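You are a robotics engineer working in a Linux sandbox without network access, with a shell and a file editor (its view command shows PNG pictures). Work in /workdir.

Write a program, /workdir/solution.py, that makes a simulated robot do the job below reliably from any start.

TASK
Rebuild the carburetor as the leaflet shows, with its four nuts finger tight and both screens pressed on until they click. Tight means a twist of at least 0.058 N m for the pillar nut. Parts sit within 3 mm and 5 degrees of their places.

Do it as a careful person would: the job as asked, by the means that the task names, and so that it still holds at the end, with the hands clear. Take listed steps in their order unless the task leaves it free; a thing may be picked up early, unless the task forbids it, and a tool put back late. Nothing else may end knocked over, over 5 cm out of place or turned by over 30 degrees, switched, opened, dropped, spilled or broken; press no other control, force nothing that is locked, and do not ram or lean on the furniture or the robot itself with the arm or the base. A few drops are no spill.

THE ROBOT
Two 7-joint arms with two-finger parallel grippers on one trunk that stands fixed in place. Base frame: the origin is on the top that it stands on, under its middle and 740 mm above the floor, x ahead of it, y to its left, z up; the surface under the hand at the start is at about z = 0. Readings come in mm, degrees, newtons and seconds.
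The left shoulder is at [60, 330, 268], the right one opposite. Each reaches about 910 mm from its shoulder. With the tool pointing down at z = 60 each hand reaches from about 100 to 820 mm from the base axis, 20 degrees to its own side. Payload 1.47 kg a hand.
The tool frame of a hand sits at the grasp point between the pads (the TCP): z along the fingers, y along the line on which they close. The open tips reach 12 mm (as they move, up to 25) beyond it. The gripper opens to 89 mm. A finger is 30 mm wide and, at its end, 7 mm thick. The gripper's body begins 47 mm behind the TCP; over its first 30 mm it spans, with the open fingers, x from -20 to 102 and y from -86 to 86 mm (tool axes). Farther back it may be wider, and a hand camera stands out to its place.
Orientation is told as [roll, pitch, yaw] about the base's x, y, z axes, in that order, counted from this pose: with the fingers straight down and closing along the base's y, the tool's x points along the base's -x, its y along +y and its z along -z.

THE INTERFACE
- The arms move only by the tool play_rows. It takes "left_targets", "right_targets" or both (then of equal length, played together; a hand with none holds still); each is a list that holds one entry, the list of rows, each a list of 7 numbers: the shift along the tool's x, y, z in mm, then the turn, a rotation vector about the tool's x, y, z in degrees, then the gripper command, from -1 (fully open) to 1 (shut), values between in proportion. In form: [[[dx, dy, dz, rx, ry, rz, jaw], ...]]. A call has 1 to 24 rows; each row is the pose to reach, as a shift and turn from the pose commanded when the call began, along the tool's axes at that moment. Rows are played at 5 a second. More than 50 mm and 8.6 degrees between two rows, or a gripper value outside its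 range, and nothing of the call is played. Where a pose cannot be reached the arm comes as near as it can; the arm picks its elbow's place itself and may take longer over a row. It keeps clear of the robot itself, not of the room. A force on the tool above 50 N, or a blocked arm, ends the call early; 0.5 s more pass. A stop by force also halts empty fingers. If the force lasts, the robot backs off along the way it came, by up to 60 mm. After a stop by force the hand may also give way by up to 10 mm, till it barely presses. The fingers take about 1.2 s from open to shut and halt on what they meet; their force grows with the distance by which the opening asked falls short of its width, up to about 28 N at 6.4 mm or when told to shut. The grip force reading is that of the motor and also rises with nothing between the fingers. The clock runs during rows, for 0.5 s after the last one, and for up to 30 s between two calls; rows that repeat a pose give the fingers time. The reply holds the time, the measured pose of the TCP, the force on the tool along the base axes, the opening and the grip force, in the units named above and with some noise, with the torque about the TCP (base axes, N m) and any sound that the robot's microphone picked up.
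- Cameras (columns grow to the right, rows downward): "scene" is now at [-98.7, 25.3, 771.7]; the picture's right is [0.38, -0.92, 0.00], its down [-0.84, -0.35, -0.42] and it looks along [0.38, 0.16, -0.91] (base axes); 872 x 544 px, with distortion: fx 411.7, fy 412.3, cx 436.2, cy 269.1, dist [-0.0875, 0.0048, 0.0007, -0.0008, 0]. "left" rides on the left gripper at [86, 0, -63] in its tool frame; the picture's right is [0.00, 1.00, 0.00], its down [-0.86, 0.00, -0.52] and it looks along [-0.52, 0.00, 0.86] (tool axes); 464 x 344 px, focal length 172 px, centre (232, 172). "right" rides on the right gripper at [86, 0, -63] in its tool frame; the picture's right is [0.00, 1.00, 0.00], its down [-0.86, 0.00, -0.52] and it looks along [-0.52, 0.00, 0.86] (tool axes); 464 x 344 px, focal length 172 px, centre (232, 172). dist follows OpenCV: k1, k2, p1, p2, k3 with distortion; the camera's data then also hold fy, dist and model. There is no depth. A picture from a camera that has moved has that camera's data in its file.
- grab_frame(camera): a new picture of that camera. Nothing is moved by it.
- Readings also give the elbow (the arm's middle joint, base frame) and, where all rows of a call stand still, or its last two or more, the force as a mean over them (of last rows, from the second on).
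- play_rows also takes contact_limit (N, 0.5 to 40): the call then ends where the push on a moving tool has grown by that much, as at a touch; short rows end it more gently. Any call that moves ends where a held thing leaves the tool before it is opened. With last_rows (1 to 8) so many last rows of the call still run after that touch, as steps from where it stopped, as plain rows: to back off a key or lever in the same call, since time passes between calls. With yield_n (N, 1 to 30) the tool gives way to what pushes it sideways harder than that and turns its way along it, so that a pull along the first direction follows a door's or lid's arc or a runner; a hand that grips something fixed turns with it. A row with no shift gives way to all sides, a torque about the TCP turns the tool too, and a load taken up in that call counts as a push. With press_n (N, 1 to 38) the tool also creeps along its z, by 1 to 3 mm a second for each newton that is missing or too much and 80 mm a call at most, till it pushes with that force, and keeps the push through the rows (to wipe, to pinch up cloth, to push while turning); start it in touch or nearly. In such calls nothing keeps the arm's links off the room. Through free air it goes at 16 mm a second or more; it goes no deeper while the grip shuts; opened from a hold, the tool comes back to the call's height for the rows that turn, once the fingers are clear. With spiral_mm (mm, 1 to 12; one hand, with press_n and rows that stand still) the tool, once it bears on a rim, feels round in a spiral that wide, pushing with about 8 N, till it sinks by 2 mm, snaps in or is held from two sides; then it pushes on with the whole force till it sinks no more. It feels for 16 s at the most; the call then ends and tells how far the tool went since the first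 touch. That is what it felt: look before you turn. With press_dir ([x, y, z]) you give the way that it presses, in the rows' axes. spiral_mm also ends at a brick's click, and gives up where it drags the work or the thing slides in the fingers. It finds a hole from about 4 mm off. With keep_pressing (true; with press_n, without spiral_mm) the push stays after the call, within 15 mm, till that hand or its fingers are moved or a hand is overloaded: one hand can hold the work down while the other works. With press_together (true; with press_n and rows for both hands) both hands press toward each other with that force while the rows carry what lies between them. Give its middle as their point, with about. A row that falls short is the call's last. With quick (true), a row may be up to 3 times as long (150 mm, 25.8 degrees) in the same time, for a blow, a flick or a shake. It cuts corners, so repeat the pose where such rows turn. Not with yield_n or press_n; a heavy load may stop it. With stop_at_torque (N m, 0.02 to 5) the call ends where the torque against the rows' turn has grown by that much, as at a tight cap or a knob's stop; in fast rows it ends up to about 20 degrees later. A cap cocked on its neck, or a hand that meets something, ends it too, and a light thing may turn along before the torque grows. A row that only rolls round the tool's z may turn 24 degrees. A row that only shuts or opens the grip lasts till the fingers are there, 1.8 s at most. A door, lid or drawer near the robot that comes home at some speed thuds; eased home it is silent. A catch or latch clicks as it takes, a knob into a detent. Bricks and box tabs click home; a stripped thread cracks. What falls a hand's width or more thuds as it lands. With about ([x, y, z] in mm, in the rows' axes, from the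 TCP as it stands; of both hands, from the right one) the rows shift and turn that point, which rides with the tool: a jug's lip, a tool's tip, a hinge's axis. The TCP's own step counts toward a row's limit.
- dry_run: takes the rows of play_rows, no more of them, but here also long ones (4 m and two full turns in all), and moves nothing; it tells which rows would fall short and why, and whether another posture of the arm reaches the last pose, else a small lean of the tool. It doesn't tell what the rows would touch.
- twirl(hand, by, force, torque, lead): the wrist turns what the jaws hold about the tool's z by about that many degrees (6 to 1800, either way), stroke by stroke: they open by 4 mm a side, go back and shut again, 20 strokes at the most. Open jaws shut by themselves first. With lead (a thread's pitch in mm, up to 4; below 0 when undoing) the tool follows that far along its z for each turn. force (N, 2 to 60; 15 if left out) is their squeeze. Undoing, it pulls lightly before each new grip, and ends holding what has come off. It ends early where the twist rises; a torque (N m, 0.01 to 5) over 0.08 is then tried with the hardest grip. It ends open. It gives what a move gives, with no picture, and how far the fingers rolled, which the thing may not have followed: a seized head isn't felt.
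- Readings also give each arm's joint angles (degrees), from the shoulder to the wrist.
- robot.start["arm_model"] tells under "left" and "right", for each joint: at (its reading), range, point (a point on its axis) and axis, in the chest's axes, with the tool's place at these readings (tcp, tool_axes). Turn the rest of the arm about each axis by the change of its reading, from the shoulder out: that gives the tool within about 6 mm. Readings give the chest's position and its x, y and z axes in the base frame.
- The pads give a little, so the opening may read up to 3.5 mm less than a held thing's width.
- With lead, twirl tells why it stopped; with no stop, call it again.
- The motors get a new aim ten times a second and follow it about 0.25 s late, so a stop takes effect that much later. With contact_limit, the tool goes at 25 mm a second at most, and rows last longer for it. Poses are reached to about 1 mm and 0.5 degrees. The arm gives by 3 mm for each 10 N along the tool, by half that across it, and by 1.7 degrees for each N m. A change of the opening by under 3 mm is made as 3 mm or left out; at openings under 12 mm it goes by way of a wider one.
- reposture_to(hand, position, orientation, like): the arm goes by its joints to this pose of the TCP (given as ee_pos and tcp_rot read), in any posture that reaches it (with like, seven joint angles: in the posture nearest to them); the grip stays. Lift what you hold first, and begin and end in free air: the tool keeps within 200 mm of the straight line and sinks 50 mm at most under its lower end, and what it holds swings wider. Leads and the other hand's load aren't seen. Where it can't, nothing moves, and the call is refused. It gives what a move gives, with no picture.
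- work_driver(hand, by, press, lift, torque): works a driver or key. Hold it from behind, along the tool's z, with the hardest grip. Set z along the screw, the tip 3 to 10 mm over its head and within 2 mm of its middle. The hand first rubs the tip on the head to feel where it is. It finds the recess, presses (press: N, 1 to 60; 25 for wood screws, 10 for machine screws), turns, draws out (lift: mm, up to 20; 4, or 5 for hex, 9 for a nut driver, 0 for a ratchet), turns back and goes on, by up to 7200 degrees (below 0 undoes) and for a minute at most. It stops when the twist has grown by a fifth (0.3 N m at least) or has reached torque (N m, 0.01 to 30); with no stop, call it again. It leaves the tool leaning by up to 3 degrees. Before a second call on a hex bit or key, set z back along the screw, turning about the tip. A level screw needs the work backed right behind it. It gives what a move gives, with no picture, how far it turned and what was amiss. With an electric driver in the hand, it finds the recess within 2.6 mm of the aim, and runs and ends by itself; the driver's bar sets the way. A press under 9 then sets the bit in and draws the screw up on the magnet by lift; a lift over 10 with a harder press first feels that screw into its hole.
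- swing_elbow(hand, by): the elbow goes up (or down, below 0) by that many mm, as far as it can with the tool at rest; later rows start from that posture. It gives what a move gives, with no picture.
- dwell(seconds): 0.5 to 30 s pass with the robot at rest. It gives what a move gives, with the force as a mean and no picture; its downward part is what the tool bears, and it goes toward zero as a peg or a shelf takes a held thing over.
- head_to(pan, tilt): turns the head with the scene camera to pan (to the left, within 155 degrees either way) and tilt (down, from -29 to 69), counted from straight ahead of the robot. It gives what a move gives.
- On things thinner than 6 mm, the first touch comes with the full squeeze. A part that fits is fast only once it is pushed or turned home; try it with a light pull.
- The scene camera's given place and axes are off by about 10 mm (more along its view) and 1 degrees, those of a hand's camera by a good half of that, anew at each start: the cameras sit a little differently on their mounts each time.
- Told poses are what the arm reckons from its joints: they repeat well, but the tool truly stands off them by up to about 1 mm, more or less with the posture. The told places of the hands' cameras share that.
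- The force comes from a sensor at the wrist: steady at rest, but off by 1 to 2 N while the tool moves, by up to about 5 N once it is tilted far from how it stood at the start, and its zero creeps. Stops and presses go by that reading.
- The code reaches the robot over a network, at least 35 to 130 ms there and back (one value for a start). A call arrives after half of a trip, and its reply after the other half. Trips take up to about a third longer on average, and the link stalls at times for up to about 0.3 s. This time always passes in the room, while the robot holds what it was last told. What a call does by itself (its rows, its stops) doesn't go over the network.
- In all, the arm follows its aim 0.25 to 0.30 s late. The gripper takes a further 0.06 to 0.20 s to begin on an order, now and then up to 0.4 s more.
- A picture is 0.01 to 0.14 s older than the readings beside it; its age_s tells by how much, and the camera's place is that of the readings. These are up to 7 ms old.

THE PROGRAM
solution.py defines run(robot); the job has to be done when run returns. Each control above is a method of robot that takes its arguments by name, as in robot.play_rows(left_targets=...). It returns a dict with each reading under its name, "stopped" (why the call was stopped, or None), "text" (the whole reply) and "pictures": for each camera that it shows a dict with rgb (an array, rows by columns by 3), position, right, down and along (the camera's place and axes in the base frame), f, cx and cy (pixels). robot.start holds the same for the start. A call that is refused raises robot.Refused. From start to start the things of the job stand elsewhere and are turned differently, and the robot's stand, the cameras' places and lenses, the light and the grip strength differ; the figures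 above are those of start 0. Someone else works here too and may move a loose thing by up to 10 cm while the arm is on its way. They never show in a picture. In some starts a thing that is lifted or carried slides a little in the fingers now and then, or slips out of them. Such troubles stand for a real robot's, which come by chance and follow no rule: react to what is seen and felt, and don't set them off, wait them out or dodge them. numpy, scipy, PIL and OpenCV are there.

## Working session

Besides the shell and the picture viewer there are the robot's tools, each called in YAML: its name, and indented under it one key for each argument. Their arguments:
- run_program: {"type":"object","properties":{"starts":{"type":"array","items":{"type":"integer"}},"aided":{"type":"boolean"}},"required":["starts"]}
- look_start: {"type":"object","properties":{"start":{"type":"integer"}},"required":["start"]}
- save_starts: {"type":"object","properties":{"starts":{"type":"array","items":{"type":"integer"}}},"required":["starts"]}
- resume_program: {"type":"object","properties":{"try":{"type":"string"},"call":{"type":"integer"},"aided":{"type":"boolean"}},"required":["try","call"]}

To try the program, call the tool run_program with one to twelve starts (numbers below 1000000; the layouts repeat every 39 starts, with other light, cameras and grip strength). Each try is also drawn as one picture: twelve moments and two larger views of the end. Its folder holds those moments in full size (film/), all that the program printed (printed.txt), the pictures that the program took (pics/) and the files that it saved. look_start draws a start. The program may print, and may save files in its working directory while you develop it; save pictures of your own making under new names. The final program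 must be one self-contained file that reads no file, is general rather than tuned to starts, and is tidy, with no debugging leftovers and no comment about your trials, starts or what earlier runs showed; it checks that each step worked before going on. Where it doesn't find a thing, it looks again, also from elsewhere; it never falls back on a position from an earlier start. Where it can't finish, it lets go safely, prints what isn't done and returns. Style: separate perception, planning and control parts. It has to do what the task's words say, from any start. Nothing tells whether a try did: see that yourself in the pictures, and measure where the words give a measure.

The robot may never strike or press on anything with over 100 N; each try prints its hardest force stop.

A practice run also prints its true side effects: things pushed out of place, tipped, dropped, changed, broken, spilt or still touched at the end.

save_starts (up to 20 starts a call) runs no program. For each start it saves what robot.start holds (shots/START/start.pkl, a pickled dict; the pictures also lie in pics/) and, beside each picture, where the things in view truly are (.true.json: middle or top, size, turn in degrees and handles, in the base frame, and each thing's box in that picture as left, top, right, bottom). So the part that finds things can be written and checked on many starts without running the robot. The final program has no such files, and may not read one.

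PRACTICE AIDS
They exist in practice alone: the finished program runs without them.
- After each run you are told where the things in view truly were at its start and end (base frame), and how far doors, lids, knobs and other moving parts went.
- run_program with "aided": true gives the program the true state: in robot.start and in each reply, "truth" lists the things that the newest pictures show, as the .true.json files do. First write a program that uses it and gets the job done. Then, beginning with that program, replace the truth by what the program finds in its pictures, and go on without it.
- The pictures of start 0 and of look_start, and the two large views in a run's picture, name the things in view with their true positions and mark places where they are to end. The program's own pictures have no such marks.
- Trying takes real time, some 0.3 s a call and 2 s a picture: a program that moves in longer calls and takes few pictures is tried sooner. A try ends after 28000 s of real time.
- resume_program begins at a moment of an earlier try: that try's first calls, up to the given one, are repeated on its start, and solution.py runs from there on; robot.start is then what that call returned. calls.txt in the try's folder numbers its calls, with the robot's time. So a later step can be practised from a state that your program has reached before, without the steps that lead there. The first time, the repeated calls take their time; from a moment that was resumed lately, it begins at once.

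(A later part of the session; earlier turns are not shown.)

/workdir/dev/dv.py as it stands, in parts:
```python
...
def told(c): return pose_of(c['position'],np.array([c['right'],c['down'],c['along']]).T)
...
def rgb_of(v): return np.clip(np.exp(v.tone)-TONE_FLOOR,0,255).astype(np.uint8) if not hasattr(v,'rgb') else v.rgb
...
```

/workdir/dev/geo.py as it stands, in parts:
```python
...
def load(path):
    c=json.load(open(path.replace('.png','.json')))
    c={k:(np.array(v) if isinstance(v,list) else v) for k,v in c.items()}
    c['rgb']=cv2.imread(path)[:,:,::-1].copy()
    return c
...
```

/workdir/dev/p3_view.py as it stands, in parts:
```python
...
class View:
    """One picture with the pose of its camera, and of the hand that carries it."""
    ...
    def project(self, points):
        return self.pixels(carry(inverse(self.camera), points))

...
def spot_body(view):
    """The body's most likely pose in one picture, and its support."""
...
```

View /tmp/m.png

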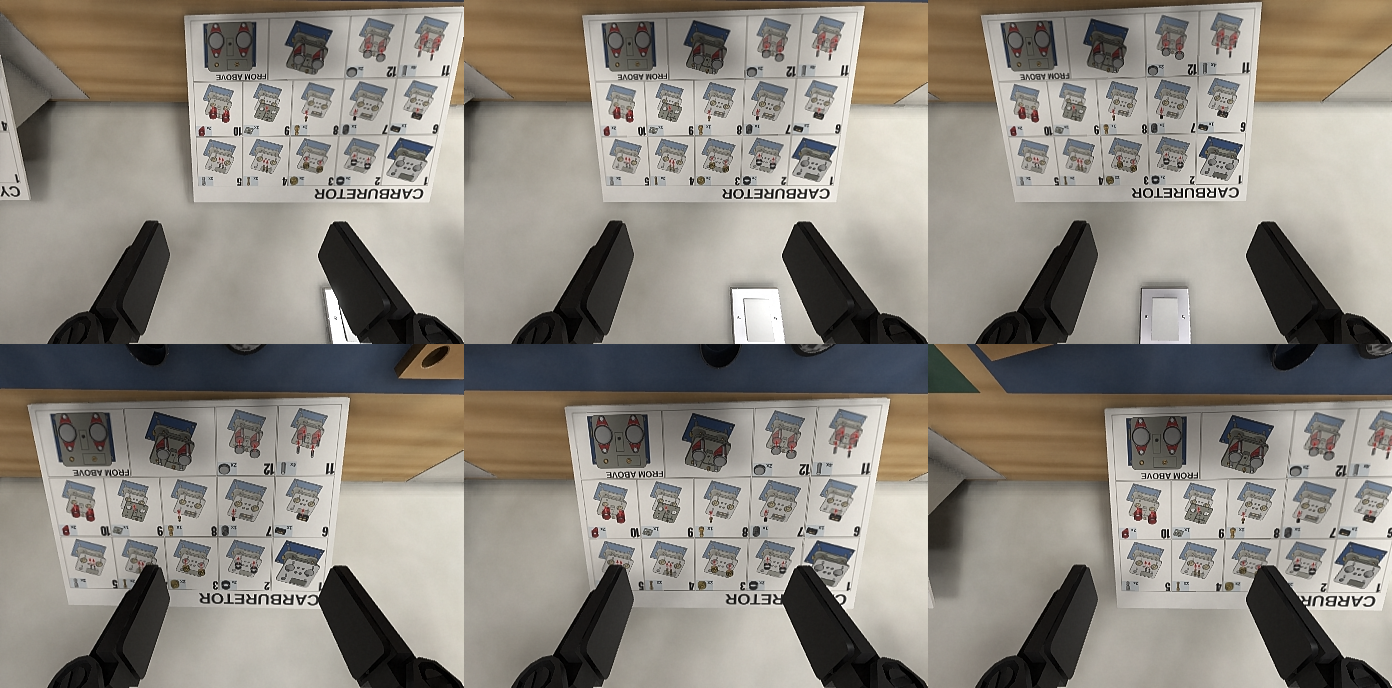

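```bash
cat > /tmp/a.py <<'E'
exec(open('dv.py').read())
B={}
for s in range(20):
    st=pickle.load(open(f'../shots/{s}/start.pkl','rb'))
    best=max((spot_body(View(st['pictures'][c],told(st['pictures'][c]))) for c in ('left','right','scene')),key=lambda r:r[1])
    b=best[0][:2,3]; B[s]=b
    T={}
    for c in ('scene','left','right'):
        for t in json.load(open(f'../shots/{s}/pics/000_{c}.true.json'))['things']: T[(t['name'],tuple(t['centre']))]=t
    near=[(t['name'].split()[-1][:4],round(np.hypot(t['centre'][0]-60,abs(t['centre'][1])-330)),round(np.degrees(np.arctan2(t['centre'][1]-330*np.sign(t['centre'][1]),t['centre'][0]-60))),'L' if t['centre'][1]>0 else 'R') for t in T.values() if np.hypot(t['centre'][0]-60,abs(t['centre'][1])-330)<215]
    print(s,b.round(),'rL',round(np.hypot(b[0]-60,b[1]-330)),'rR',round(np.hypot(b[0]-60,b[1]+330)),near)
    print('     ',np.round(st['left_ee_pos']),np.round(st['right_ee_pos']),np.round(st['left_tcp_rot']),np.round(st['right_tcp_rot']),np.round(st['head pan, tilt']))
pickle.dump(B,open('/tmp/B.pkl','wb'))
E
cd /workdir/dev; python3 - < /tmp/a.py
```

```text
0 [252.  67.] rL 326 rR 441 [('vent', 118, 72, 'R'), ('floa', 145, 42, 'R'), ('spri', 187, 69, 'R'), ('cove', 213, -13, 'L'), ('trum', 195, 23, 'L'), ('nut', 186, 53, 'L')]
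      [352. 301. 340.] [462. -26. 389.] [0. 0. 0.] [0. 0. 0.] [22. 66.]
1 [250.  21.] rL 363 rR 399 [('vent', 215, 35, 'R'), ('jet', 129, 61, 'R'), ('plun', 181, 19, 'R'), ('trum', 196, -60, 'L'), ('nut', 164, 34, 'L')]
      [426. 180. 306.] [ 359. -156.  397.] [ 0.  0. -0.] [ 0. -0.  0.] [18. 65.]
2 [306.  25.] rL 392 rR 432 [('tube', 124, -1, 'R'), ('cove', 213, -40, 'L'), ('trum', 133, 13, 'L')]
      [364. 144. 401.] [ 411. -213.  315.] [0. 0. 0.] [0. 0. 0.] [-5. 62.]
3 [309.  24.] rL 394 rR 433 [('jet', 196, 11, 'R'), ('jet', 194, 60, 'R'), ('cove', 175, -16, 'L')]
      [340. 193. 352.] [ 366. -139.  306.] [-0. -0. -0.] [0. 0. 0.] [11. 61.]
4 [286.  38.] rL 369 rR 432 [('nut', 128, 14, 'L'), ('nut', 122, -18, 'L')]
      [327. 217. 368.] [ 362. -151.  406.] [0. 0. 0.] [0. 0. 0.] [12. 61.]
5 [312.  67.] rL 364 rR 470 [('tube', 146, 52, 'R'), ('jet', 149, 25, 'R'), ('nut', 115, 15, 'L'), ('nut', 166, 37, 'L')]
      [373. 275. 343.] [318. -44. 406.] [ 0.  0. -0.] [ 0. -0.  0.] [ 7. 61.]
6 [256. 272.] rL 205 rR 633 [('floa', 174, -86, 'L'), ('cove', 160, 66, 'L')]
      [370. 518. 370.] [385.  73. 308.] [ 0. -0. -0.] [ 0. -0. -0.] [29. 62.]
7 [248. -19.] rL 397 rR 364 [('floa', 174, 64, 'R'), ('cove', 214, -51, 'L'), ('trum', 185, 7, 'L')]
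      [411. 213. 304.] [382. -88. 304.] [ 0. -0.  0.] [0. 0. 0.] [10. 63.]
8 [312. 119.] rL 328 rR 515 [('nut', 159, -32, 'L')]
      [431. 468. 381.] [462. -27. 364.] [0. 0. 0.] [0. 0. 0.] [16. 59.]
9 [256. -27.] rL 407 rR 361 [('tube', 192, -14, 'R'), ('vent', 171, 37, 'R'), ('jet', 124, -6, 'R'), ('jet', 157, 7, 'R'), ('spri', 206, 61, 'R'), ('trum', 134, -7, 'L')]
      [384. 257. 348.] [384. -78. 318.] [ 0.  0. -0.] [0. 0. 0.] [-3. 64.]
10 [306.  26.] rL 391 rR 433 [('trum', 133, 29, 'L')]
      [404. 226. 392.] [ 369. -132.  364.] [ 0. -0.  0.] [ 0.  0. -0.] [ 5. 60.]
11 [304. 421.] rL 261 rR 790 [('tube', 213, 56, 'L'), ('vent', 108, -18, 'L'), ('floa', 151, -69, 'L')]
      [347. 520. 408.] [386.  66. 335.] [0. 0. 0.] [ 0. -0.  0.] [52. 62.]
12 [301. 228.] rL 262 rR 608 [('trum', 129, -51, 'L')]
      [361. 543. 408.] [392.   1. 388.] [-0.  0.  0.] [0. 0. 0.] [31. 61.]
13 [312.  16.] rL 402 rR 428 [('nut', 148, -39, 'L')]
      [402. 231. 334.] [ 372. -122.  333.] [ 0. -0.  0.] [ 0. -0.  0.] [ 4. 62.]
14 [300. 225.] rL 262 rR 605 [('cove', 190, 22, 'L')]
      [377. 518. 299.] [463. -10. 329.] [-0.  0.  0.] [-0.  0.  0.] [23. 61.]
15 [311. 416.] rL 265 rR 787 [('vent', 118, 31, 'L'), ('spri', 208, -12, 'L')]
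      [186. 710. 314.] [315.  57. 407.] [0. 0. 0.] [0. 0. 0.] [47. 52.]
16 [307. 327.] rL 247 rR 702 []
      [314. 340. 400.] [390.  38. 358.] [-0.  0.  0.] [0. 0. 0.] [43. 64.]
17 [301. 326.] rL 241 rR 698 [('tube', 138, -44, 'L')]
      [372. 457. 389.] [461.  32. 333.] [ 0. -0.  0.] [0. 0. 0.] [38. 48.]
18 [307. 321.] rL 248 rR 696 [('tube', 131, -39, 'L'), ('jet', 185, -2, 'L'), ('cove', 213, 60, 'L')]
      [362. 528. 311.] [319.  34. 385.] [ 0.  0. -0.] [0. 0. 0.] [28. 59.]
19 [301.  73.] rL 352 rR 470 [('cove', 169, -29, 'L'), ('trum', 170, 33, 'L')]
      [391. 248. 326.] [390. -48. 318.] [0. 0. 0.] [ 0. -0.  0.] [16. 64.]
```

```bash
cd /workdir; python3 - <<'E'
import cv2,glob,numpy as np
ims=[cv2.resize(cv2.imread(f'shots/{s}/pics/000_scene.png'),None,fx=.55,fy=.55,interpolation=cv2.INTER_AREA) for s in range(1,13)]
cv2.imwrite('/tmp/m.png',np.vstack([np.hstack(ims[i:i+3]) for i in range(0,12,3)]))
E
```

```text
(no output)
```

View /tmp/m.png

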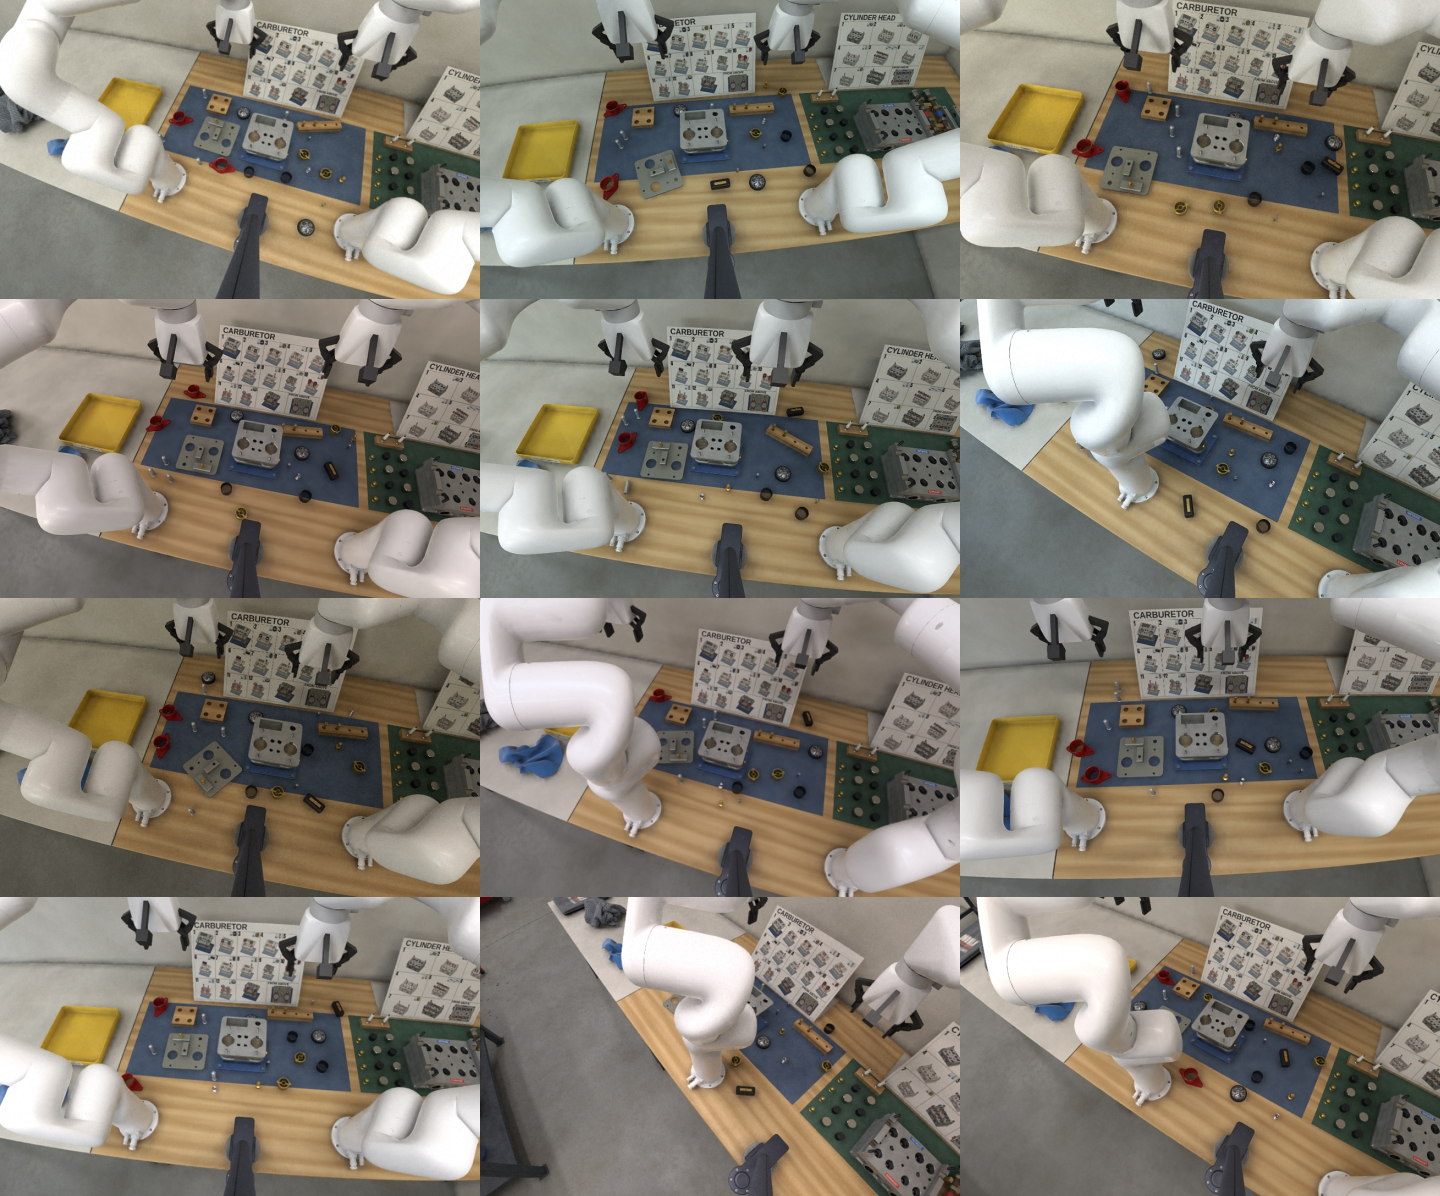

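```bash
cd /workdir/dev; df -h /workdir | tail -1; cat > /tmp/a.py <<'E'
exec(open('dv.py').read())
st=pickle.load(open('../shots/2/start.pkl','rb'))
v=View(st['pictures']['scene'],told(st['pictures']['scene']))
im=rgb_of(v).copy(); im=cv2.resize(im,None,fx=2,fy=2,interpolation=cv2.INTER_CUBIC)
def circ(c,r,z,col):
    a=np.linspace(0,6.3,60); P=np.c_[c[0]+r*np.cos(a),c[1]+r*np.sin(a),a*0+z]
    cv2.polylines(im,[(v.project(P)*2+.5).astype(np.int32)],False,col,1)
for c in ((60,330),(60,-330)):
    for z,r in ((0,63),(100,50),(155,50),(268,55)): circ(c,r,z,(255,0,0))
for z in (0,100,200,300,400,500,600): circ((0,0),20,z,(0,255,0))
circ((0,0),55,0,(0,255,255))
cv2.imwrite('/tmp/m.png',im[300:,:,::-1])
print(st['left_joint angles'],st['right_joint angles'])
E
python3 - < /tmp/a.py
```

```text
/dev/vda        252G  1.5G   80G   2% /
[60.1, -23.7, -21.2, 109.8, -8.4, 92.5, -139.8] [79.0, -34.3, -46.0, 122.6, -24.2, 83.4, -138.6]
```

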